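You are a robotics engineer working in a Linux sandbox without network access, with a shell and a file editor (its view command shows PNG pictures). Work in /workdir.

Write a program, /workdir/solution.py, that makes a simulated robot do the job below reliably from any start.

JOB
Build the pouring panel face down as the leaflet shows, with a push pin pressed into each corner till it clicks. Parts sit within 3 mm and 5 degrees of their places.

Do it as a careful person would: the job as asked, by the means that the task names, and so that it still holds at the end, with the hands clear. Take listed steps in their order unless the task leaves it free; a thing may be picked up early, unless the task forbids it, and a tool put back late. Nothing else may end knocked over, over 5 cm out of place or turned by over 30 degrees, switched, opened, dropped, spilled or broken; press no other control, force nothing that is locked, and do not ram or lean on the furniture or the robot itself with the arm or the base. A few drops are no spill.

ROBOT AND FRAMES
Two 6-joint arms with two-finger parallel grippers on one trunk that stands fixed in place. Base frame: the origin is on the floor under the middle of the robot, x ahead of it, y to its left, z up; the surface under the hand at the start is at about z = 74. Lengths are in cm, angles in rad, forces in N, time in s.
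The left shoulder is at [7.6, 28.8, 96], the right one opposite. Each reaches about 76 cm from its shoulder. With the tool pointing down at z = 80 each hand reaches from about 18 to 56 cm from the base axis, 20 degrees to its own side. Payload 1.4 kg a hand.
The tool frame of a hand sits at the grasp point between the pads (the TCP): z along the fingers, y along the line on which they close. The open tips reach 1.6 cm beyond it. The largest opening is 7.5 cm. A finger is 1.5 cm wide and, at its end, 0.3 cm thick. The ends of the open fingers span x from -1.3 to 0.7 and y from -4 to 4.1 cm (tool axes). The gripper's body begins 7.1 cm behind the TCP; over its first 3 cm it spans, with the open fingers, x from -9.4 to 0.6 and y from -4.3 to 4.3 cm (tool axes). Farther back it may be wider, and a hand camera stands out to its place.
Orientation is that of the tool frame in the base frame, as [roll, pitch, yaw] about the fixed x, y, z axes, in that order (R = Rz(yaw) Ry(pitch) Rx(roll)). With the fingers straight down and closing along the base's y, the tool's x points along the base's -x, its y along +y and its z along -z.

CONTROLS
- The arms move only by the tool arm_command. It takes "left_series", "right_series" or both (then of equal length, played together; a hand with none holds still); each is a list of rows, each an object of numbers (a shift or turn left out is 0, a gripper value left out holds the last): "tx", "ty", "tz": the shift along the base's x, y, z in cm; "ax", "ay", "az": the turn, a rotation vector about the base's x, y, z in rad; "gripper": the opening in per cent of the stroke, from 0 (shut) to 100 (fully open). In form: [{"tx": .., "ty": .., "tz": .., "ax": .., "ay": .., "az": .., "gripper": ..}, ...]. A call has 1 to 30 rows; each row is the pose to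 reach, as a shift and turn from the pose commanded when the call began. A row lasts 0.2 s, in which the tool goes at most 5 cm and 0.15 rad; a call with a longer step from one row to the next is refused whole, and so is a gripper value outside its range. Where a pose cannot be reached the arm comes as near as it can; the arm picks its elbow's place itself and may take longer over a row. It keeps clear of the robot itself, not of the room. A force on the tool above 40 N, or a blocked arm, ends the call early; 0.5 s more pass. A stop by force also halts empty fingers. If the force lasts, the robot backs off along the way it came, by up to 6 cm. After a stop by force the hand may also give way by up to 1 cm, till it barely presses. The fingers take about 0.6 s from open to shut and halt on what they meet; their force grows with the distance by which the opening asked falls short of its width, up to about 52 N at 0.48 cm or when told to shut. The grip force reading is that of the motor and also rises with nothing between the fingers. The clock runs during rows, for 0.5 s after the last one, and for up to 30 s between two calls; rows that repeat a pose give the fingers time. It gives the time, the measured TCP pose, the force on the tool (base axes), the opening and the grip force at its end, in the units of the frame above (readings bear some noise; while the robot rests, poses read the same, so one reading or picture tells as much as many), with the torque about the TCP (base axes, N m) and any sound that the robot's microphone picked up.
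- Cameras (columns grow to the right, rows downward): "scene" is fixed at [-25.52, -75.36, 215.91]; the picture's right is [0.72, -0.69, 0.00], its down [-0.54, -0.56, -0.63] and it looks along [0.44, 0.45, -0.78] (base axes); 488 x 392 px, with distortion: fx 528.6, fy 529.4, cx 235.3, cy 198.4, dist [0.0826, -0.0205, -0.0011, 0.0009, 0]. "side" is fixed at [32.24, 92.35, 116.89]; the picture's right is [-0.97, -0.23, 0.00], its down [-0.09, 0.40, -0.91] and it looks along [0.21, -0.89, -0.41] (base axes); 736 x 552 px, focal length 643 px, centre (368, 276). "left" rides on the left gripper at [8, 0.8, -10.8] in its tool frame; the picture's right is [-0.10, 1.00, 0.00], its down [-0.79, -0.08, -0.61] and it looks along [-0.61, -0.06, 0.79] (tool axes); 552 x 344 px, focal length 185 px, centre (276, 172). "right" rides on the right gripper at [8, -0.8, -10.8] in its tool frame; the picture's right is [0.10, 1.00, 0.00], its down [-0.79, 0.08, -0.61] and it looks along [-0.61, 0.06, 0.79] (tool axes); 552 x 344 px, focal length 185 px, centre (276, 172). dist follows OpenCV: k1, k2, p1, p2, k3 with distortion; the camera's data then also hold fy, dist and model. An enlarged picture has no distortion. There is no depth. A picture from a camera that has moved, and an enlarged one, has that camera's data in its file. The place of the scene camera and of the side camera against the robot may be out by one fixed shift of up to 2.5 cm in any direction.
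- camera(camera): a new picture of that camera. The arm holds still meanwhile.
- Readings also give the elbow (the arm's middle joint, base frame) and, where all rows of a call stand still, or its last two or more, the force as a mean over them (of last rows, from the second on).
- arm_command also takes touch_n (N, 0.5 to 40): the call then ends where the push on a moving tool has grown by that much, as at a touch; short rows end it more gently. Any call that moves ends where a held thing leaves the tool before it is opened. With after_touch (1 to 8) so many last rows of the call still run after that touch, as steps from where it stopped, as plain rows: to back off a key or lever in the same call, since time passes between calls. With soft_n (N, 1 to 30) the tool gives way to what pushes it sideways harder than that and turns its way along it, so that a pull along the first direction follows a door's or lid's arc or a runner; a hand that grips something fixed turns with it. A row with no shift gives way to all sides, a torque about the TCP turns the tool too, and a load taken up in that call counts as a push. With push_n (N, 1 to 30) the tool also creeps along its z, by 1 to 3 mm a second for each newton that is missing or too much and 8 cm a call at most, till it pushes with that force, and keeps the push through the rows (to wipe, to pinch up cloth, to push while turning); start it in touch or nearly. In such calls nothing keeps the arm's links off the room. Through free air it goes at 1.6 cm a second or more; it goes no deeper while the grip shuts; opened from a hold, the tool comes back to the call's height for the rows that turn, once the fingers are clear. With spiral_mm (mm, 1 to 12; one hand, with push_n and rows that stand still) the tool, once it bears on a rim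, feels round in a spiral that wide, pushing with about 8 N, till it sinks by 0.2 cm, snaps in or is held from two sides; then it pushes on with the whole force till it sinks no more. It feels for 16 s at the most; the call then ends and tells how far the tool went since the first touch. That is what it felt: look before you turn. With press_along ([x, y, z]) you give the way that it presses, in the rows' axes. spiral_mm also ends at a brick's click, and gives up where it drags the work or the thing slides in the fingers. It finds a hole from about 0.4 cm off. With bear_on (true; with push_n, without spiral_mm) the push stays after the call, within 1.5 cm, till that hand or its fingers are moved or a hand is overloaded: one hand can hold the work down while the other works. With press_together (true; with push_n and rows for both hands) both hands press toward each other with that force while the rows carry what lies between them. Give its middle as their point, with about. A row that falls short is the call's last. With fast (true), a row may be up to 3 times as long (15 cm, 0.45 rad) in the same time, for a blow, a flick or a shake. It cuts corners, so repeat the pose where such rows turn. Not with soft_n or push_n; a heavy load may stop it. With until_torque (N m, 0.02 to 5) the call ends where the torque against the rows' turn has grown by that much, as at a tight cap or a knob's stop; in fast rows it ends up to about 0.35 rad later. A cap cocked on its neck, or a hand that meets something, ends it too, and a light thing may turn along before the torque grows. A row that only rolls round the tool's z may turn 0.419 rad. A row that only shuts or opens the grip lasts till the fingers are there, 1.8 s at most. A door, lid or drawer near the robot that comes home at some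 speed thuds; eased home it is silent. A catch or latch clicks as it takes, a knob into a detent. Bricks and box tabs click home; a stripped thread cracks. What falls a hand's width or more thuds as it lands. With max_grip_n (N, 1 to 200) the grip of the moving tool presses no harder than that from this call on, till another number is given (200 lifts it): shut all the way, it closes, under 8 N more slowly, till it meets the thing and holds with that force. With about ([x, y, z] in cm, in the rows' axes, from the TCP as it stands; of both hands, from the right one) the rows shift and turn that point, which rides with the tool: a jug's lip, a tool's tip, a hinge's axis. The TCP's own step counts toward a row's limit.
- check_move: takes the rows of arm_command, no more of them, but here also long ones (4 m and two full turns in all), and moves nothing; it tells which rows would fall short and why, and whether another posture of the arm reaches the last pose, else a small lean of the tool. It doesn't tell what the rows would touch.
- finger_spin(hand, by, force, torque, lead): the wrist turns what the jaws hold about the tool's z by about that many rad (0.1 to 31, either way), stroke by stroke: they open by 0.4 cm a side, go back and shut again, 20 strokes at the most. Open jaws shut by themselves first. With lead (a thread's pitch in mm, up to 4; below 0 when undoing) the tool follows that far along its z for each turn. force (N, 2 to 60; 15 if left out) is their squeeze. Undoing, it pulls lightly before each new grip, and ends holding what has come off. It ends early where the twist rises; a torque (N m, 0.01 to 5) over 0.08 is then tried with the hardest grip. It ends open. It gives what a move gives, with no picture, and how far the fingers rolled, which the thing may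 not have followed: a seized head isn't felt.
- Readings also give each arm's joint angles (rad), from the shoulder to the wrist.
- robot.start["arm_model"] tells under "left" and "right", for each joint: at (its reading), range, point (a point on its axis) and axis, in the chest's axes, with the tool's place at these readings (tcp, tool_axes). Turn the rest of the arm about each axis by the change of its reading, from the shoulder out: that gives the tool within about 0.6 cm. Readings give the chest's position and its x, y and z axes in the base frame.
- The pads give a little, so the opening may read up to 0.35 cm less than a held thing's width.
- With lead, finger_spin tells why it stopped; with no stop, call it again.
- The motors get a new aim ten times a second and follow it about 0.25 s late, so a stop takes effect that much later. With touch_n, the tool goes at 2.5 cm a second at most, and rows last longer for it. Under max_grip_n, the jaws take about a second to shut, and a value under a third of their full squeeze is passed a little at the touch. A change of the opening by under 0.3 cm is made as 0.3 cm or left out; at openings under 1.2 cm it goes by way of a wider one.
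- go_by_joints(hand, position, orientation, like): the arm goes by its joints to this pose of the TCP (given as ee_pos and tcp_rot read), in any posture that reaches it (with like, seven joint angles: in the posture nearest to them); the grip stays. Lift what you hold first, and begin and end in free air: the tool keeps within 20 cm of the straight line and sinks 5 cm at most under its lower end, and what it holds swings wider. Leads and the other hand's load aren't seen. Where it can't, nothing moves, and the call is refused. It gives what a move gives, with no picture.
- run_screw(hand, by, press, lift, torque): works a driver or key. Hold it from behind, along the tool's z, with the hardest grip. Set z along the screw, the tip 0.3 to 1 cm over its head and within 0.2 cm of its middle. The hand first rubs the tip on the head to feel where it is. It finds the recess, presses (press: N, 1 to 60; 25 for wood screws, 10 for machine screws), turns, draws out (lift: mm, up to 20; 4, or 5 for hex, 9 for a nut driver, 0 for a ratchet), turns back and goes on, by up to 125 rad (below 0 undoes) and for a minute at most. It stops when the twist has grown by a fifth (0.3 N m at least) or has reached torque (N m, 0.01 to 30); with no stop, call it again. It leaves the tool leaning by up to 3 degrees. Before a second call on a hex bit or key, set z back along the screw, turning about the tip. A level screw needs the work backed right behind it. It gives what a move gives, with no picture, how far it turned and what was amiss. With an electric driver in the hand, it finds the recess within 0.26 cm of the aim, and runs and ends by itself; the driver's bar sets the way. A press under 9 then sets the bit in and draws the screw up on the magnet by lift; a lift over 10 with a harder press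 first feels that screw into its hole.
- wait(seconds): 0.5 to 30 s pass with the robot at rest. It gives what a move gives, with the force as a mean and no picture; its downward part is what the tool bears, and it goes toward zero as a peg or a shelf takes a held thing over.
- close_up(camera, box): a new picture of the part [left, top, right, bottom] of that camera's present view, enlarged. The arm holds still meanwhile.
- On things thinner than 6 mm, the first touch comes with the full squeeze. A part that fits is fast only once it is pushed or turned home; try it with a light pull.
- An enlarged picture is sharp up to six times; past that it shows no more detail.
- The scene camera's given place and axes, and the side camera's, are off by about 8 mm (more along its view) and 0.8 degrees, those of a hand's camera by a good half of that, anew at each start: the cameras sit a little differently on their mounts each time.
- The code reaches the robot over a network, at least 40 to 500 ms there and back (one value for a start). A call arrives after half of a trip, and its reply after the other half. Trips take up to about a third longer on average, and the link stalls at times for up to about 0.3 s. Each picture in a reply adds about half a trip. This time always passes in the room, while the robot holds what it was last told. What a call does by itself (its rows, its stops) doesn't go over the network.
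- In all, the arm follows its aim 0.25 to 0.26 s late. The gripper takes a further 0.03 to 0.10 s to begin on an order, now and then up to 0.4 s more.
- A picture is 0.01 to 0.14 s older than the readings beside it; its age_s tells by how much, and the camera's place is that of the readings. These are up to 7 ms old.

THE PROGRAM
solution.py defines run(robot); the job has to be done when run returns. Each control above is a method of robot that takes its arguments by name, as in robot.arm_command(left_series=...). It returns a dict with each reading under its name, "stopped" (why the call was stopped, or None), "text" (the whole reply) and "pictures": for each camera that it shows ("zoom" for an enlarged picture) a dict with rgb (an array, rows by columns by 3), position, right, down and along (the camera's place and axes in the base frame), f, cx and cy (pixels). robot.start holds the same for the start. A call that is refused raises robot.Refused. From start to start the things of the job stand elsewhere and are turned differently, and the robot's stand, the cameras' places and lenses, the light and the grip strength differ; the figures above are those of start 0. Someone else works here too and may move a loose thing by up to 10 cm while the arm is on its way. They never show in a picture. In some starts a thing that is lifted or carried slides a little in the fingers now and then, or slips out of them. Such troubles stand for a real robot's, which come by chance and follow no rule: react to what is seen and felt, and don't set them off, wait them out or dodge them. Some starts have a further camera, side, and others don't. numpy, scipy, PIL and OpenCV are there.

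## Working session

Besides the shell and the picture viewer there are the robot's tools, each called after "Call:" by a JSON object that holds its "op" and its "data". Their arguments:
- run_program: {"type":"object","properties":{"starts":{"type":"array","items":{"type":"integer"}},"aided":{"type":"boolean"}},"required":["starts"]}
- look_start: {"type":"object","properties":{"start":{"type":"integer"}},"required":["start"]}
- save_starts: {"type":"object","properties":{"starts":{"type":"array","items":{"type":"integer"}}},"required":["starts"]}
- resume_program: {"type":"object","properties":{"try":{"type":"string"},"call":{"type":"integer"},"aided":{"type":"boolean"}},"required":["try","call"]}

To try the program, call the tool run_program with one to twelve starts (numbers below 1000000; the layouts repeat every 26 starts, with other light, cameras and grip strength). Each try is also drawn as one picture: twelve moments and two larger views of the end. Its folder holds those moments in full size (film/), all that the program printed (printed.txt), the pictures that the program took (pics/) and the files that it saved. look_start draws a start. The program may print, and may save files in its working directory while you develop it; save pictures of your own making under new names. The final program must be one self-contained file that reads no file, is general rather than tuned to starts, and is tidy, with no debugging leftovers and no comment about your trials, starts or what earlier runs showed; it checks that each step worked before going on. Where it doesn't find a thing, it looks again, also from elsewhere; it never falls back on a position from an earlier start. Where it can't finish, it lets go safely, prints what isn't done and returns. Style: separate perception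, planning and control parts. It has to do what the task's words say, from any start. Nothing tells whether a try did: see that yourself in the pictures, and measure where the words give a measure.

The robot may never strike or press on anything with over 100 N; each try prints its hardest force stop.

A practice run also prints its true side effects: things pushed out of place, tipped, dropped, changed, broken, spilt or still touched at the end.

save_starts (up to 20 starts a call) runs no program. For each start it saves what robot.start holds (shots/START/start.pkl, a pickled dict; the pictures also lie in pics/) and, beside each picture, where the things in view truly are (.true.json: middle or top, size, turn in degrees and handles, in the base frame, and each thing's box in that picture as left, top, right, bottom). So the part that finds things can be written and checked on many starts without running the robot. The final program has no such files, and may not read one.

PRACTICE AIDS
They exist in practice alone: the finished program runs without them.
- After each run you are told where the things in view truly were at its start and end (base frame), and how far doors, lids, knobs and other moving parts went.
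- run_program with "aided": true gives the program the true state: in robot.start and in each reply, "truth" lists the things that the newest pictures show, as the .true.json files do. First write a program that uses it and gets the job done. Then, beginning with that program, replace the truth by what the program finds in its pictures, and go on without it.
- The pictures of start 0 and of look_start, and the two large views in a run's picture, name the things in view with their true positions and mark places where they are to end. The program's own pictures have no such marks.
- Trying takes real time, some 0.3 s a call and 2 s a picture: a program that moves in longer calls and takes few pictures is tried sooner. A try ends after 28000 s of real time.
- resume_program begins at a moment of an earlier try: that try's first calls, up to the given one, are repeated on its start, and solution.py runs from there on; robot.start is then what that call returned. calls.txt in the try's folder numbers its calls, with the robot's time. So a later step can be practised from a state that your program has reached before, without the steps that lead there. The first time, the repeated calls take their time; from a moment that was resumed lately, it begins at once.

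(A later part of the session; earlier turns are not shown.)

```bash
cd /workdir && cat runs/071_start262/printed.txt; sed -n 1275,1300p runs/071_start262/calls.txt; sed -n 1380,1450p runs/071_start262/calls.txt | awk '{printf "%s:%s:%s  ", $1,$2,$4}'; cat tmp/raw.py; ls runs/071_start262/pics | sed -n 1,5p
```

```text
Setback: a push pin is not where it was.
Setback: the push pin does not go on its dowel.
Setback: a push pin is not where it was.
Setback: the fingers do not get down to the push pin.
Setback: the fingers have not got the pin to press it.
Setback: a push pin is not to be seen on its seat.
Setback: a push pin is not where it was.
Setback: the left arm was stopped: stopped in row 2 (left hand): the arm was blocked; the commanded pose is now the measured one.
Setback: the left arm was stopped: stopped in row 2 (left hand): the arm was blocked; the commanded pose is now the measured one.
Setback: the left arm was stopped: stopped in row 2 (left hand): the arm was blocked; the commanded pose is now the measured one.
Setback: the left arm was stopped: stopped in row 2 (left hand): the arm was blocked; the commanded pose is now the measured one.
Setback: the right arm was stopped: stopped in row 2 (right hand): the arm was blocked; the commanded pose is now the measured one.
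Setback: the right arm was stopped: stopped in row 2 (right hand): the arm was blocked; the commanded pose is now the measured one.
Setback: the right arm was stopped: stopped in row 2 (right hand): the arm was blocked; the commanded pose is now the measured one.
Setback: the right arm was stopped: stopped in row 2 (right hand): the arm was blocked; the commanded pose is now the measured one.
Setback: the push pin does not go on its dowel.
Setback: the panel is not where it was.
Setback: a corner block is not to be seen on its seat.
Setback: a corner block does not sit right.
Setback: a corner block is not where it was.
1275 2105.7 s arm_command
1276 2106.8 s arm_command
1277 2107.9 s arm_command
1278 2108.1 s close_up
1279 2109.9 s arm_command
1280 2111.0 s arm_command
1281 2112.1 s arm_command
1282 2113.2 s arm_command
1283 2114.4 s arm_command
1284 2115.6 s arm_command
1285 2116.5 s arm_command
1286 2117.4 s arm_command
1287 2118.3 s arm_command
1288 2119.4 s arm_command
1289 2120.3 s arm_command
1290 2121.4 s arm_command
1291 2121.7 s close_up
1292 2123.6 s arm_command
1293 2125.2 s arm_command
1294 2127.2 s arm_command
1295 2128.9 s arm_command
1296 2131.1 s arm_command
1297 2131.3 s close_up
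1298 2131.7 s close_up
1299 2136.4 s arm_command
1300 2136.7 s close_up
1380:2255.9:arm_command  1381:2257.0:arm_command  1382:2258.1:arm_command  1383:2259.3:arm_command  1384:2260.5:arm_command  1385:2261.8:arm_command  1386:2262.9:arm_command  1387:2264.7:arm_command  1388:2266.8:arm_command  1389:2266.9:close_up  1390:2272.5:arm_command  1391:2272.7:close_up  1392:2273.0:close_up  1393:2275.9:arm_command  1394:2277.0:arm_command  1395:2278.1:arm_command  1396:2279.2:arm_command  1397:2279.5:close_up  1398:2281.1:arm_command  1399:2282.2:arm_command  1400:2283.3:arm_command  1401:2284.5:arm_command  1402:2286.1:arm_command  1403:2287.1:go_by_joints  1404:2291.5:arm_command  1405:2291.7:close_up  1406:2292.0:close_up  1407:2295.0:arm_command  1408:2296.1:arm_command  1409:2297.4:arm_command  1410:2298.5:arm_command  1411:2298.7:close_up  1412:2300.3:arm_command  1413:2301.4:arm_command  1414:2303.0:arm_command  1415:2303.9:go_by_joints  1416:2307.0:arm_command  1417:2307.2:close_up  1418:2307.5:close_up  1419:2310.6:arm_command  1420:2311.8:arm_command  1421:2312.9:arm_command  1422:2314.0:arm_command  1423:2314.2:close_up  1424:2315.9:arm_command  1425:2317.2:arm_command  1426:2318.8:arm_command  1427:2319.8:go_by_joints  1428:2323.4:arm_command  1429:2323.6:close_up  1430:2323.9:close_up  1431:2327.0:arm_command  1432:2328.2:arm_command  1433:2329.3:arm_command  1434:2330.5:arm_command  1435:2330.7:close_up  1436:2332.3:arm_command  1437:2333.4:arm_command  1438:2334.5:arm_command  1439:2335.6:arm_command  1440:2337.3:arm_command  1441:2338.2:go_by_joints  1442:2341.8:arm_command  1443:2342.0:close_up  1444:2342.3:close_up  1445:2345.5:arm_command  1446:2346.6:arm_command  1447:2347.7:arm_command  1448:2348.8:arm_command  1449:2349.1:close_up  1450:2350.7:arm_command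  """raw.py run from to [cols] [every]: montage of the raw pictures of a run between calls"""
import sys,glob,os,cv2,numpy as np
run,a,b=sys.argv[1],int(sys.argv[2]),int(sys.argv[3]); cols=int(sys.argv[4]) if len(sys.argv)>4 else 4; ev=int(sys.argv[5]) if len(sys.argv)>5 else 1
d=f'/workdir/runs/{run}'
calls=[l.split() for l in open(d+'/calls.txt')]
pc=[c for c in calls if c[3] in('camera','close_up')]
fs=sorted((f for f in glob.glob(d+'/pics/*.png') if not os.path.basename(f).startswith('000_')),key=lambda f:int(os.path.basename(f).split('_')[0]))
print(len(pc),len(fs))
w=1400//cols; h=w*344//552; ims=[]
for c,f in zip(pc,fs):
    if a<=int(c[0])<=b:
        im=cv2.resize(cv2.imread(f),(w,h),interpolation=cv2.INTER_AREA); cv2.putText(im,c[0],(3,14),0,0.5,(0,255,255),1); ims.append(im)
ims=ims[::ev][:cols*6]
while len(ims)%cols: ims.append(0*ims[0])
cv2.imwrite('/workdir/tmp/p.png',np.vstack([np.hstack(ims[i:i+cols]) for i in range(0,len(ims),cols)]))
000_left.json
000_left.png
000_right.json
000_right.png
000_scene.json
```

```bash
cd /workdir && cat src/a_base.py src/e_kinematics.py src/h_survey.py
```

```text
"""Builds the pouring panel: long bars, short bars, corner blocks, push pins.

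Geometry     poses and the shapes of the parts
Perception   finds parts and fits their edges in the pictures
Kinematics   the arms, and what their readings leave out
Planning     grasps, free places and clear paths
Control      moves, grips and presses
Job          the steps of the leaflet, each checked before the next

Lengths are in cm, angles in rad, forces in N; poses are 4 x 4 matrices, or stacks of them.
"""
import collections
import contextlib
import functools
import itertools

import cv2
import numpy as np
from scipy.linalg import eigh
from scipy.ndimage import grey_erosion
from scipy.optimize import least_squares, linprog
from scipy.spatial import ConvexHull
from scipy.spatial.transform import Rotation


class Trouble(Exception):
    """A step did not go as planned."""


# ================================================================= geometry

UP = np.array([0.0, 0.0, 1.0])
DEG = np.pi / 180


def rot_about(axis, angle):
    a, b = (axis + 1) % 3, (axis + 2) % 3
    rot = np.zeros(np.shape(angle) + (3, 3))
    rot[..., axis, axis] = 1
    rot[..., a, a] = rot[..., b, b] = np.cos(angle)
    rot[..., b, a] = np.sin(angle)
    rot[..., a, b] = -rot[..., b, a]
    return rot


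rot_x, rot_y, rot_z = (functools.partial(rot_about, axis) for axis in range(3))


def rot_of(vector):
    return cv2.Rodrigues(np.array(vector, float))[0]


def vector_of(rot):
    return Rotation.from_matrix(rot.reshape(-1, 3, 3)).as_rotvec().reshape(rot.shape[:-1])


def make_pose(rot=np.eye(3), at=(0, 0, 0)):
    pose = np.zeros(np.broadcast_shapes(rot.shape[:-2], np.shape(at)[:-1]) + (4, 4))
    pose[..., :3, :3], pose[..., :3, 3], pose[..., 3, 3] = rot, at, 1
    return pose


def flat_pose(x, y, z, yaw=0.0):
    return make_pose(rot_z(yaw), np.stack(np.broadcast_arrays(x, y, z), -1))


def inverse(pose):
    rot = pose[..., :3, :3].swapaxes(-1, -2)
    return make_pose(rot, -(rot @ pose[..., :3, 3:])[..., 0])


def carry(pose, points):
    at = pose[..., None, :3, 3] if pose.ndim > 2 and np.ndim(points) > 1 else pose[..., :3, 3]
    return np.asarray(points, float) @ pose[..., :3, :3].swapaxes(-1, -2) + at


def shifted(pose, by):
    return make_pose(pose[..., :3, :3], pose[..., :3, 3] + by)


def raised(pose, by):
    return shifted(pose, np.multiply.outer(by, UP))


def nudged(pose, step):
    """The pose shifted by step[:3] and turned about its own origin by step[3:]."""
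    return make_pose(rot_of(step[3:]) @ pose[..., :3, :3], pose[..., :3, 3] + step[:3])


def swung(pose, middle, angle):
    """The pose turned about the upright through a point."""
    return make_pose(rot_z(angle), middle) @ shifted(pose, -middle)


def step_between(old, new):
    turn = vector_of(new[..., :3, :3] @ old[..., :3, :3].swapaxes(-1, -2))
    return np.concatenate([new[..., :3, 3] - old[..., :3, 3], turn], -1)


def yaw_of(pose):
    return np.arctan2(pose[..., 1, 0], pose[..., 0, 0])


def wrap(angle):
    return (angle + np.pi) % (2 * np.pi) - np.pi


def norm(vectors):
    return np.linalg.norm(vectors, axis=-1)


def unit(vectors):
    vectors = np.asarray(vectors, float)
    return vectors / np.maximum(norm(vectors), 1e-12)[..., None]


def angle_between(a, b):
    return np.arccos(np.clip((unit(a) * unit(b)).sum(-1), -1, 1))


def rolled(pose, toward):
    """The pose turned about its own z till its y is as near as it can be to a direction."""
    x, y, _ = toward @ pose[:3, :3]
    return pose @ make_pose(rot_z(np.arctan2(-x, y)))


def level_map(xs, ys, z):
    """The points of a level grid, as an array of xs by ys by 3."""
    return np.stack(np.meshgrid(xs, ys, [z], indexing='ij'), -1)[:, :, 0]


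def grid(*axes):
    """Every combination of the axes' values, as one flat array for each axis."""
    return [axis.ravel() for axis in np.meshgrid(*axes, indexing='ij')]




# =============================================================== kinematics

SHOULDER_OUT, UPPER_ARM, FOREARM, FOREARM_OFFSET, WRIST = 2.0, 26.4, 24.5, 6.0, 7.4
WRIST_TO_TCP = np.array([4.4, 0.0, 16.63])
STIFFNESS = np.array([80, 80, 75, 10, 10, 10])     # of the motors, in N m / rad
LINK_MASSES = ((1, (0, 0, 13), 1.2), (2, (-5, 0, 12), 1.0), (3, (0, 0, 5), 0.45), (4, (0, 0, 3), 0.35),
               (5, (0, 0, 8), 0.7))

# What the motors' readings leave out, each with its usual size and its spread.
ZERO, BASE, SAG, PLAY, MOUNT = slice(0, 6), slice(6, 12), slice(12, 16), 16, slice(17, 23)
ERROR_MEAN = np.r_[np.zeros(10), -DEG, 0, np.array([0.05, 0.05, 0.55, 1.1, 0.15]) * DEG, np.zeros(6)]
ERROR_SPREAD = np.r_[np.array([0.5, 0.6, 0.6, 3, 3, 3]) * DEG, 1.2, 0.8, 0.5, np.array([0.3, 0.6, 0.6]) * DEG,
                     np.array([0.03, 0.07, 0.12, 0.35, 0.03]) * DEG, 0.4, 0.4, 0.5, np.full(3, 0.4 * DEG)]


def read_pose(reply, name):
    return make_pose(Rotation.from_euler('xyz', reply[name + '_tcp_rot']).as_matrix(), reply[name + '_ee_pos'])


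def tool_pose(at, yaw=0.0, lean=0.0):
    """Fingers down and the camera behind them, facing yaw; lean swings the fingers that way."""
    return make_pose(rot_z(yaw) @ rot_y(-lean) @ np.diag([-1.0, 1.0, -1.0]), at)


class Arm:
    """One arm: as its motors see it (frames, solve), and as it truly stands (links, tool, motors_for)."""

    def __init__(self, name, start):
        model = start['arm_model'][name]
        self.name = name
        self.side = -1 if name == 'left' else 1
        self.low, self.high = np.delete(model['range'], 2, axis=0).T
        self.root = np.array(start['chest position']) + [*model['point'][0][:2], model['point'][1][2]]
        self.errors = ERROR_MEAN.copy()
        self.nominal_mount = inverse(read_pose(start, name)) @ picture_pose(start['pictures'][name])

    def frames(self, angles):
        q = np.moveaxis(angles, -1, 0)
        steps = (make_pose(rot_z(self.side * q[0]), self.root),
                 make_pose(rot_y(q[1]), (SHOULDER_OUT, 0, 0)),
                 make_pose(rot_y(q[2]), (0, 0, UPPER_ARM)),
                 make_pose(rot_y(q[3]), (-FOREARM_OFFSET, 0, FOREARM)),
                 make_pose(rot_x(self.side * (q[4] - np.pi / 2)), (0, 0, WRIST)),
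                 make_pose(rot_z(self.side * q[5])),
                 make_pose(at=WRIST_TO_TCP))
        return list(itertools.accumulate(steps, np.matmul))

    def solve(self, pose, least_bend=0.26):
        """The joint angles for a tool pose, elbow up; where it is too far off, the elbow still keeps that bend."""
        wrist = pose[..., :3, 3] - pose[..., :3, :3] @ WRIST_TO_TCP - self.root
        heading = np.arctan2(wrist[..., 1], wrist[..., 0])
        local = rot_z(-heading) @ pose[..., :3, :3]
        pitch = np.arctan2(local[..., 0, 2], local[..., 2, 2]) % (2 * np.pi)
        swing = -np.arcsin(np.clip(local[..., 1, 2], -1, 1))
        roll = yaw_of(rot_x(-swing) @ rot_y(-pitch) @ local)
        out = norm(wrist[..., :2]) - SHOULDER_OUT - WRIST * np.sin(pitch)
        up = wrist[..., 2] - WRIST * np.cos(pitch)
        forearm = np.hypot(FOREARM, FOREARM_OFFSET)
        cosine = (out ** 2 + up ** 2 - UPPER_ARM ** 2 - forearm ** 2) / (2 * UPPER_ARM * forearm)
        cosine = np.clip(cosine, -1, np.cos(least_bend))
        bend = np.arccos(cosine)
        shoulder = np.arctan2(out, up) - np.arctan2(forearm * np.sin(bend), UPPER_ARM + forearm * cosine)
        elbow = bend + np.arctan2(FOREARM_OFFSET, FOREARM)
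        return np.stack([self.side * heading, shoulder, elbow, pitch - shoulder - elbow,
                         np.pi / 2 + self.side * swing, self.side * roll], -1)

    def bounded(self, q):
        """The nearest joint angles that keep off the stops."""
        return np.clip(q, self.low + 0.03, self.high - 0.03)

    def slack(self, q, errors):
        """How far the links stand from the motors' angles."""
        frames = self.frames(q)
        slack = errors[ZERO] + np.zeros_like(q)
        for joint, give in zip((1, 2, 3, 4), errors[SAG]):
            axis = frames[4][..., :3, 0] * self.side if joint == 4 else frames[0][..., :3, 1]
            lever = sum(mass * (carry(frames[link], at) - frames[joint][..., :3, 3])
                        for link, at, mass in LINK_MASSES if link >= joint)
            slack[..., joint] += give * 0.098 * (lever[..., 0] * axis[..., 1] - lever[..., 1] * axis[..., 0])
        return slack

    def base_error(self, errors):
        return nudged(make_pose(at=self.root), errors[BASE]) @ make_pose(at=-self.root)

    def links(self, q, play=0.0, errors=None):
        """The true frames; play, from -1 to 1, tells on which side the first joint's gear bears."""
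        errors = self.errors if errors is None else errors
        angles = q + self.slack(q, errors)
        angles[..., 0] -= play * errors[PLAY]
        base = self.base_error(errors)
        return [base @ frame for frame in self.frames(angles)]

    def tool(self, q, play=0.0):
        return self.links(q, play)[-1]

    def mount(self, errors=None):
        """The camera's pose in the tool frame."""
        return nudged(self.nominal_mount, (self.errors if errors is None else errors)[MOUNT])

    def motors_for(self, pose, rough=False):
        angles = self.solve(inverse(self.base_error(self.errors)) @ pose)
        q = angles - self.errors[ZERO]
        return q if rough else angles - self.slack(q, self.errors)

    def slope(self, q, point):
        """How a point of the tool moves with each joint."""
        return (carry(self.frames(q + 1e-4 * np.eye(6))[-1], point) - carry(self.frames(q)[-1], point)) / 1e-4

    def lag_for(self, q, force, point):
        """How far the motors must aim beyond q for a point of the tool to push with that force."""
        return self.slope(q, point) @ force / 100 * (1 / STIFFNESS + np.r_[0, self.errors[SAG], 0])

    def steepest(self, pose, points):
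        """The turn of one joint alone that takes the points 1 cm lower most steeply, and the way that they go."""
        slopes = np.array([self.slope(self.motors_for(pose), point) for point in points])
        mean = slopes.mean(0)
        joint = np.argmax(np.abs(mean[:, 2]) / (norm(mean) + norm(np.ptp(slopes, axis=0)) + 3))
        return -np.eye(6)[joint] / mean[joint, 2], -mean[joint] / mean[joint, 2]


class Calibration:
    """Learns an arm's errors from how its camera saw the panel; with anchored, the panel's place is known."""

    SIGHTING_DOUBT = spread(0.06, 0.002)

    def __init__(self, arm, panel, anchored):
        self.arm, self.panel = arm, panel
        self.mean = np.r_[ERROR_MEAN, panel.pose[:2, 3], yaw_of(panel.pose)]
        self.spread = np.r_[ERROR_SPREAD, np.array([6, 6, 0.2]) * (1e-4 if anchored else 1)]
        self.state = np.zeros(len(self.mean))
        self.covariance = np.eye(len(self.mean))
        self.sightings = []

    def unpack(self, state):
        *errors, x, y, yaw = self.mean + self.spread * state
        return np.array(errors), flat_pose(x, y, PANEL_Z, yaw)

    def predict(self, state, q, play):
        errors, panel = self.unpack(state)
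        return inverse(panel) @ self.arm.links(q, play, errors)[-1] @ self.arm.mount(errors)

    def doubt(self, q):
        """The covariance of the camera's pose against the panel at these joint angles."""
        trials = np.array([self.predict(self.state + step, q, 0.0) for step in 1e-3 * np.eye(len(self.state))])
        slope = step_between(self.panel.pose @ self.predict(self.state, q, 0.0), self.panel.pose @ trials) / 1e-3
        return np.einsum('a...i,ab,b...j->...ij', slope, self.covariance, slope, optimize=True)

    def add(self, q, play, camera, doubt):
        weight = np.linalg.cholesky(np.linalg.inv(doubt + self.SIGHTING_DOUBT))
        self.sightings.append((q, play, inverse(self.panel.pose) @ camera, weight))
        qs, plays, seen, weights = map(np.array, zip(*self.sightings))

        def misses(state):
            steps = step_between(self.panel.pose @ self.predict(state, qs, plays), self.panel.pose @ seen)
            scaled = (steps[:, None] @ weights)[:, 0]
            return np.r_[(scaled / (1 + (scaled ** 2).sum(1, keepdims=True) / 100) ** 0.25).ravel(), state]

        best = least_squares(misses, self.state, method='lm', xtol=1e-3, ftol=1e-3)
        self.state, self.covariance = best.x, np.linalg.inv(best.jac.T @ best.jac)
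        self.arm.errors, self.panel.pose = self.unpack(self.state)


class Robot:
    """Both hands at one scene; while one works, the other waits at the side."""

    def __init__(self, robot, scene):
        self.scene = scene
        self.hands = [Hand(robot, name) for name in ('right', 'left')]
        self.lookouts = {hand: Lookouts(hand) for hand in self.hands}
        self.out = list(self.hands)

    def park(self, keep=None):
        for hand in [hand for hand in self.out if hand is not keep]:
            side = hand.arm.side
            self.go(hand, hand.arm.solve(tool_pose((24, -52 * side, 100), -0.9 * side)))
            self.out.remove(hand)

    def use(self, hand):
        self.park(keep=hand)
        self.out = [hand]

    def go(self, hand, q, gap=None):
        path = route(self.scene, hand, q, gap)
        if path is None:
            raise Trouble(f'the {hand.name} hand has no clear way')
        hand.travel(path, gap=gap)

    def visit(self, hand, merit):
        """Takes the hand to its best lookout."""
        self.use(hand)
        index, path = self.lookouts[hand].best(self.scene, merit)
        hand.travel(path)
        return index

    def recover(self):
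        """Notes a part that has left the fingers, and takes the hands clear."""
        for hand in self.out:
            part = hand.load
            if part and hand.gap < hand.grasp.width - 1:
                hand.release(FULL_GAP)
                self.scene.forget(part)
            if self.scene.clearance(carry(hand.pose, outline(hand)), hand.load) < 1.0:
                hand.withdraw()
            if hand.stopped:
                hand.resync()


class Survey:
    """Finds the panel, calibrates both arms on it, and finds the other things."""

    SIGHTINGS = 10
    LOOKS = 24
    OVERVIEWS = ((48, 9), (40, -3), (48, 21), (57, 3), (38, 14))

    def __init__(self, robot):
        self.robot, self.scene = robot, robot.scene
        self.beginnings = 0
        self.dice = np.random.default_rng(0)

    def overview(self, hand, middle):
        """A high view of the table around a place, which also gives the camera's colour cast."""
        lookouts = self.robot.lookouts[hand]
        x, y = grid(np.linspace(-15, 15, 7), np.linspace(-24, 24, 7))
        high = hand.arm.tool(lookouts.q)[:, 2, 3] > 94
        self.robot.visit(hand, high * lookouts.sight(np.c_[x + middle[0], y + middle[1], 0 * x + PANEL_Z]).sum(1))
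        view = hand.look()
        colour = Chart(view, TABLE_Z).table_colour()
        hand.gain = view.gain = np.float32(view.gain * TABLE_GREY / colour)
        return view

    def find_panel(self, hand, middle):
        chart = Chart(self.overview(hand, middle), PANEL_Z)
        leads = [lead for lead in chart.by_colour(PANEL, [], 0.4)
                 if norm(lead.place[:2] - middle) < 35 and lead.place[0] > STAND.bounds[1][0] + PANEL_HALF[0]]
        for lead in leads[:2]:
            panel = Body(PANEL, flat_pose(*lead.place, lead.yaw))
            if self.sight(hand, Calibration(hand.arm, panel, anchored=False), [panel]):
                return panel
        raise Trouble('the panel is not to be seen')

    def find_panel_again(self, hand):
        """Looks for the panel, with the parts on it, around the place where it was."""
        scene, panel = self.scene, self.scene.panel
        before = panel.pose
        for aside in ((0, 0, 0), (-6, 8, 0), (-6, -8, 0), (8, 0, 0)):
            chart = Chart(self.overview(hand, before[:3, 3] + aside), PANEL_Z + 0.5)
            for _, _, place, yaw in chart.by_colour(PANEL, hand.in_view(chart.view.camera), 0.4)[:2]:
                panel.pose = flat_pose(*place[:2], PANEL_Z, yaw_of(before) + wrap(2 * (yaw - yaw_of(before))) / 2)
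                view = hand.look(panel.corners(), margin=3.0)
                fit = align([view], scene.things, {panel: spread(1.2, 0.08, 0.2, 0.004)}, 3.5, scene.assembly())
                DEBUG('view', view, scene.assembly(), scene.things, f'refind {fit.support()[0]:.2f}')
                if fit.support()[0] > 0.52 and fit.support()[1] > 60:
                    scene.panel_lost = False
                    return
            panel.pose = before
        raise Trouble('the panel is not to be found')

    def sight(self, hand, calibration, things):
        """Measures where the camera is against the panel, and learns from it."""
        panel, doubt = calibration.panel, calibration.doubt(hand.q) + spread(0.15, 0.005)
        slack = float(np.clip(2 * np.sqrt(np.trace(doubt[:3, :3]) + 400 * np.trace(doubt[3:, 3:])), 0.8, 5))
        view = hand.look(panel.corners(), margin=slack)
        fit = align([view], things, {view.camera: doubt}, slack, [panel])
        share, count = fit.support()
        DEBUG('sight', view, [panel], things, share, count, slack)
        if share > 0.4 and count > 60:
            calibration.add(hand.q, hand.play, view.camera.pose, fit.doubt(view.camera))
        return share > 0.4 and count > 60

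    def calibrate(self, hand, anchored):
        panel = self.scene.panel
        calibration = Calibration(hand.arm, panel, anchored)
        lookouts = self.robot.lookouts[hand]
        marks = carry(panel.pose, np.c_[np.vstack([DOWELS, (DOWELS + np.roll(DOWELS, 1, 0)) / 2]), np.ones(8)])
        fresh = (lookouts.sight(marks) > 0.15).sum(1) >= 7
        misses = 0
        while misses < 5:
            misses += not self.sight(hand, calibration, self.scene.things)
            if len(calibration.sightings) == self.SIGHTINGS:
                return
            news = np.linalg.slogdet(np.eye(6) + calibration.doubt(lookouts.q) @ np.linalg.inv(spread(0.1, 0.004)))[1]
            fresh &= lookouts.elsewhere(0.25)
            self.robot.visit(hand, news * fresh)
        raise Trouble(f'the {hand.name} camera does not make out the panel')

    def find_leaflet(self):
        x, y = grid((22, 30), np.linspace(-28, 28, 9))
        foot = self.scene.panel.pose[:3, 3] + np.c_[x, y, 0 * x]
        finder = LeafletFinder(self.scene)
        for hand in self.robot.hands[::-1]:
            lookouts = self.robot.lookouts[hand]
            merit = lookouts.sight(foot).sum(1)
            for _ in range(5):
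                self.robot.visit(hand, merit)
                finder.add(hand.look())
                leaflet = finder.leaflet()
                if leaflet:
                    return leaflet
                merit *= lookouts.elsewhere(0.6)
        return None

    def search(self, shapes, near=None):
        """Looks around, first near a place if one is given, till the scene holds all things of these shapes."""
        scene, robot = self.scene, self.robot
        x, y = grid(np.arange(20, 84, 4.0), np.arange(-56, 57, 4.0) + scene.panel.pose[1, 3])
        cells = np.c_[x, y, np.full(len(x), TABLE_Z + 1)]

        def around(place, reach):
            return np.exp(-0.5 * (norm(cells[:, :2] - place[:2]) / reach) ** 2)

        low = level_of(scene.without(*(hand.load for hand in robot.hands)), cells) < TABLE_Z + 7
        need = around(scene.panel.middle + (3, 0, 0), 45) * low * (x > scene.panel.middle[0] - 23)
        need *= 1 if near is None else 0.02 + around(near, 8)
        sights = {hand: robot.lookouts[hand].sight(cells) for hand in robot.hands}
        for turn in range(self.LOOKS):
            if not any(scene.missing(shape) for shape in shapes if shape in PARTS or turn < 10):
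                return
            merits = {hand: sight @ need * (1 if hand in robot.out else 0.6) * self.dice.uniform(0.85, 1, len(sight))
                      for hand, sight in sights.items()}
            hand = max(merits, key=lambda hand: merits[hand].max())
            index = robot.visit(hand, merits[hand])
            total = need.sum()
            need *= 1 - 0.9 * sights[hand][index]
            sights[hand][~robot.lookouts[hand].elsewhere(0.25)] = 0
            for place in scan(hand, scene, max(LIKELY, 0.8 - 0.02 * turn)):
                need += 0.03 * total * around(place, 2.5)
            DEBUG('log', f'look {turn} {hand.name} {hand.pose[:3, 3].round()} ' + ' '.join(str(len(scene.parts(s))) for s in [*PARTS, RACK]))

    def begin(self):
        """Till things are found, the hands keep above them all, and before the place where the leaflet may be."""
        scene, (first, second) = self.scene, self.robot.hands
        ceiling = Body(block_of('unknown things', 10, 100, -80, 90, 70, TABLE_Z + 5.5))
        scene.things, scene.guards = [], [Body(STAND), ceiling]
        first.arm.errors = second.arm.errors = ERROR_MEAN
        self.beginnings += 1
        panel = scene.panel = self.find_panel(first, self.OVERVIEWS[(self.beginnings - 1) % len(self.OVERVIEWS)])
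        wall = Body(block_of('unknown leaflet', LEAFLET_NEAREST, 60, -30, 30, -2, 30), make_pose(at=panel.pose[:3, 3]))
        scene.guards.append(wall)
        mat = scene.mat = Body(MAT_SHAPE, raised(panel.pose, TABLE_Z - PANEL_Z))
        scene.things += [panel, mat]
        mat.ride_on(panel)
        self.calibrate(first, anchored=False)
        self.overview(second, panel.middle)
        self.calibrate(second, anchored=True)
        mat.ride_on(None)
        leaflet = self.find_leaflet()
        if leaflet:
            scene.things.append(leaflet)
            scene.guards.remove(wall)
        self.search([*PARTS, RACK])
        scene.guards.remove(ceiling)
        scene.extent = np.vstack([thing.corners()[:, :2] for thing in scene.things])
```

```bash
cd /workdir && python3 tmp/raw.py 071_start262 1212 1300 4 1
```

```text
457 457
```

View /workdir/tmp/p.png

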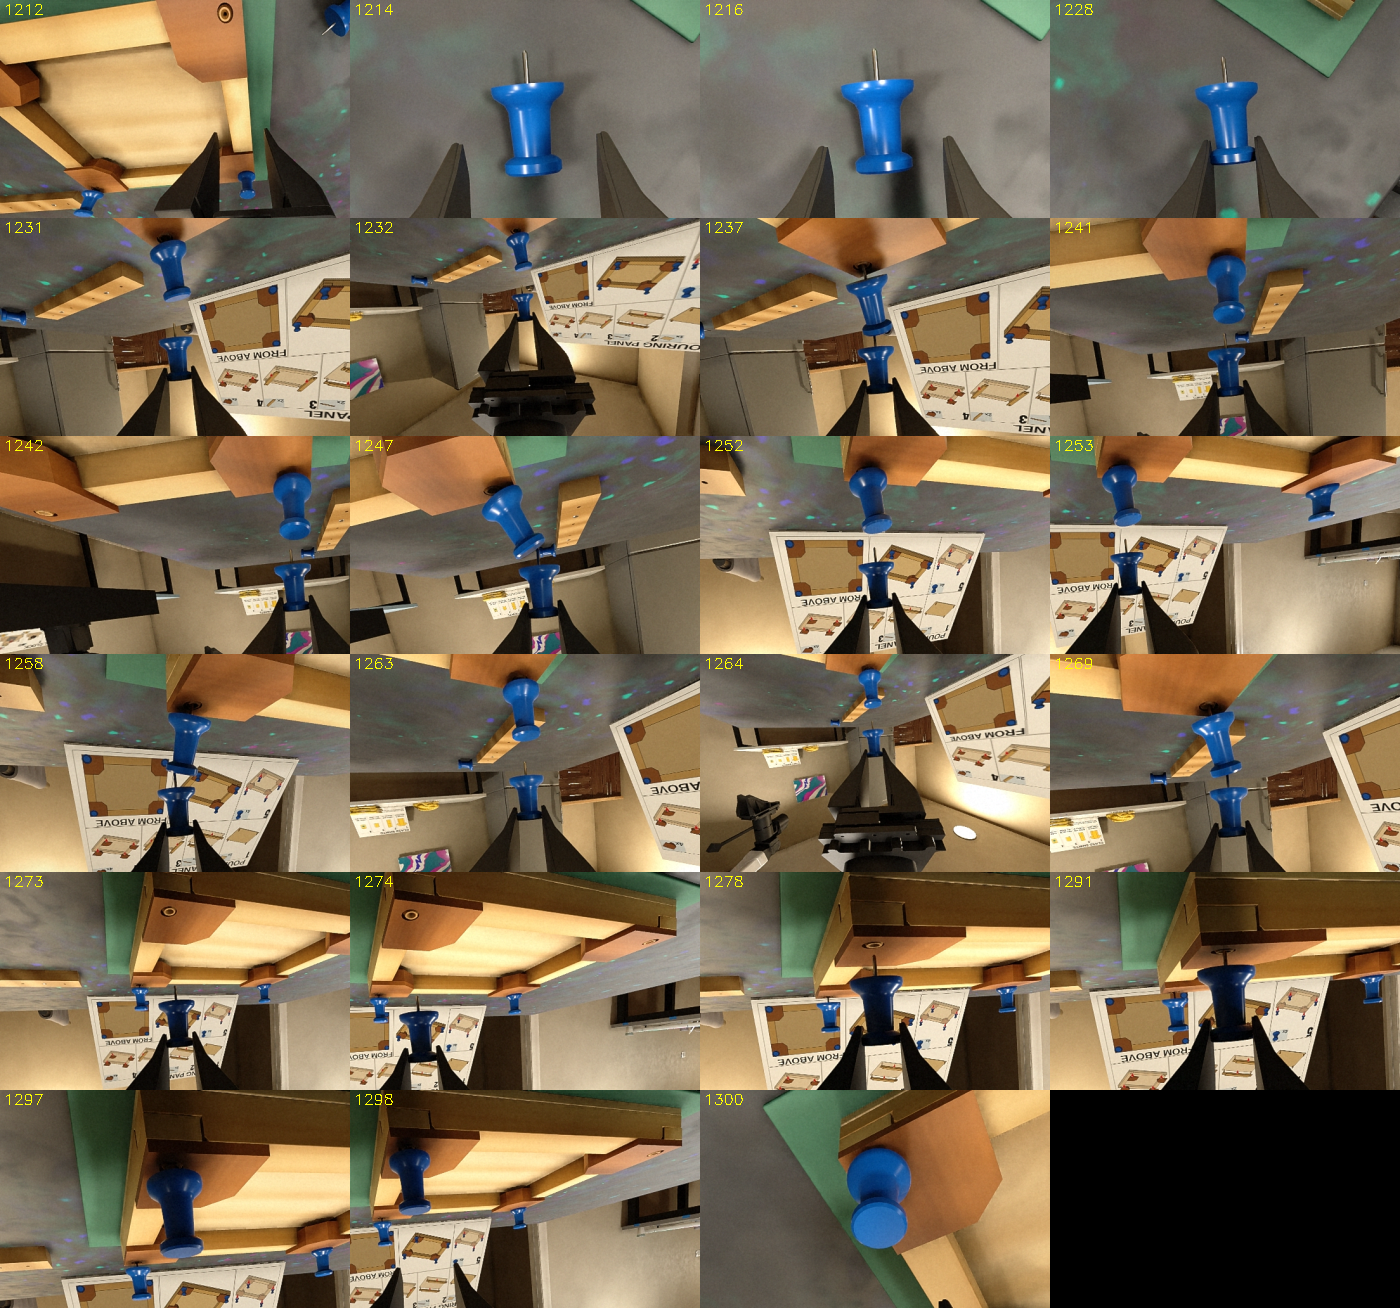

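```bash
cd /workdir && python3 tmp/raw.py 071_start262 940 1030 4 1; sed -n 940,1020p runs/071_start262/calls.txt | awk '{printf "%s:%s:%s  ", $1,$2,$4}'
```

```text
457 457
940:1483.0:close_up  941:1490.4:arm_command  942:1490.6:close_up  943:1492.8:arm_command  944:1493.0:close_up  945:1494.5:arm_command  946:1495.7:arm_command  947:1496.8:arm_command  948:1497.9:arm_command  949:1499.0:arm_command  950:1500.1:arm_command  951:1501.2:arm_command  952:1502.3:arm_command  953:1503.4:arm_command  954:1504.6:arm_command  955:1506.3:arm_command  956:1508.6:arm_command  957:1508.8:close_up  958:1516.1:arm_command  959:1516.3:close_up  960:1516.6:close_up  961:1519.4:arm_command  962:1520.6:arm_command  963:1520.8:close_up  964:1522.4:arm_command  965:1523.6:arm_command  966:1524.5:arm_command  967:1525.4:arm_command  968:1526.4:arm_command  969:1527.4:arm_command  970:1528.3:arm_command  971:1529.3:arm_command  972:1530.5:arm_command  973:1530.8:close_up  974:1533.2:arm_command  975:1535.4:arm_command  976:1537.9:arm_command  977:1539.6:arm_command  978:1541.8:arm_command  979:1542.0:close_up  980:1542.3:close_up  981:1548.3:arm_command  982:1553.4:arm_command  983:1553.6:close_up  984:1554.1:close_up  985:1556.6:arm_command  986:1557.8:arm_command  987:1559.0:arm_command  988:1560.1:arm_command  989:1561.2:arm_command  990:1562.3:arm_command  991:1563.5:arm_command  992:1564.7:arm_command  993:1565.8:arm_command  994:1566.9:arm_command  995:1568.0:arm_command  996:1569.1:arm_command  997:1570.2:arm_command  998:1571.3:arm_command  999:1573.0:arm_command  1000:1575.3:arm_command  1001:1577.7:arm_command  1002:1580.0:arm_command  1003:1581.7:arm_command  1004:1582.9:arm_command  1005:1584.0:arm_command  1006:1585.7:arm_command  1007:1587.4:arm_command  1008:1589.7:arm_command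  1009:1592.9:arm_command  1010:1593.1:close_up  1011:1593.5:close_up  1012:1599.2:arm_command  1013:1599.4:close_up  1014:1599.7:close_up  1015:1603.8:arm_command  1016:1604.0:camera  1017:1606.1:close_up  1018:1606.8:close_up  1019:1613.9:arm_command  1020:1615.6:arm_command  
```

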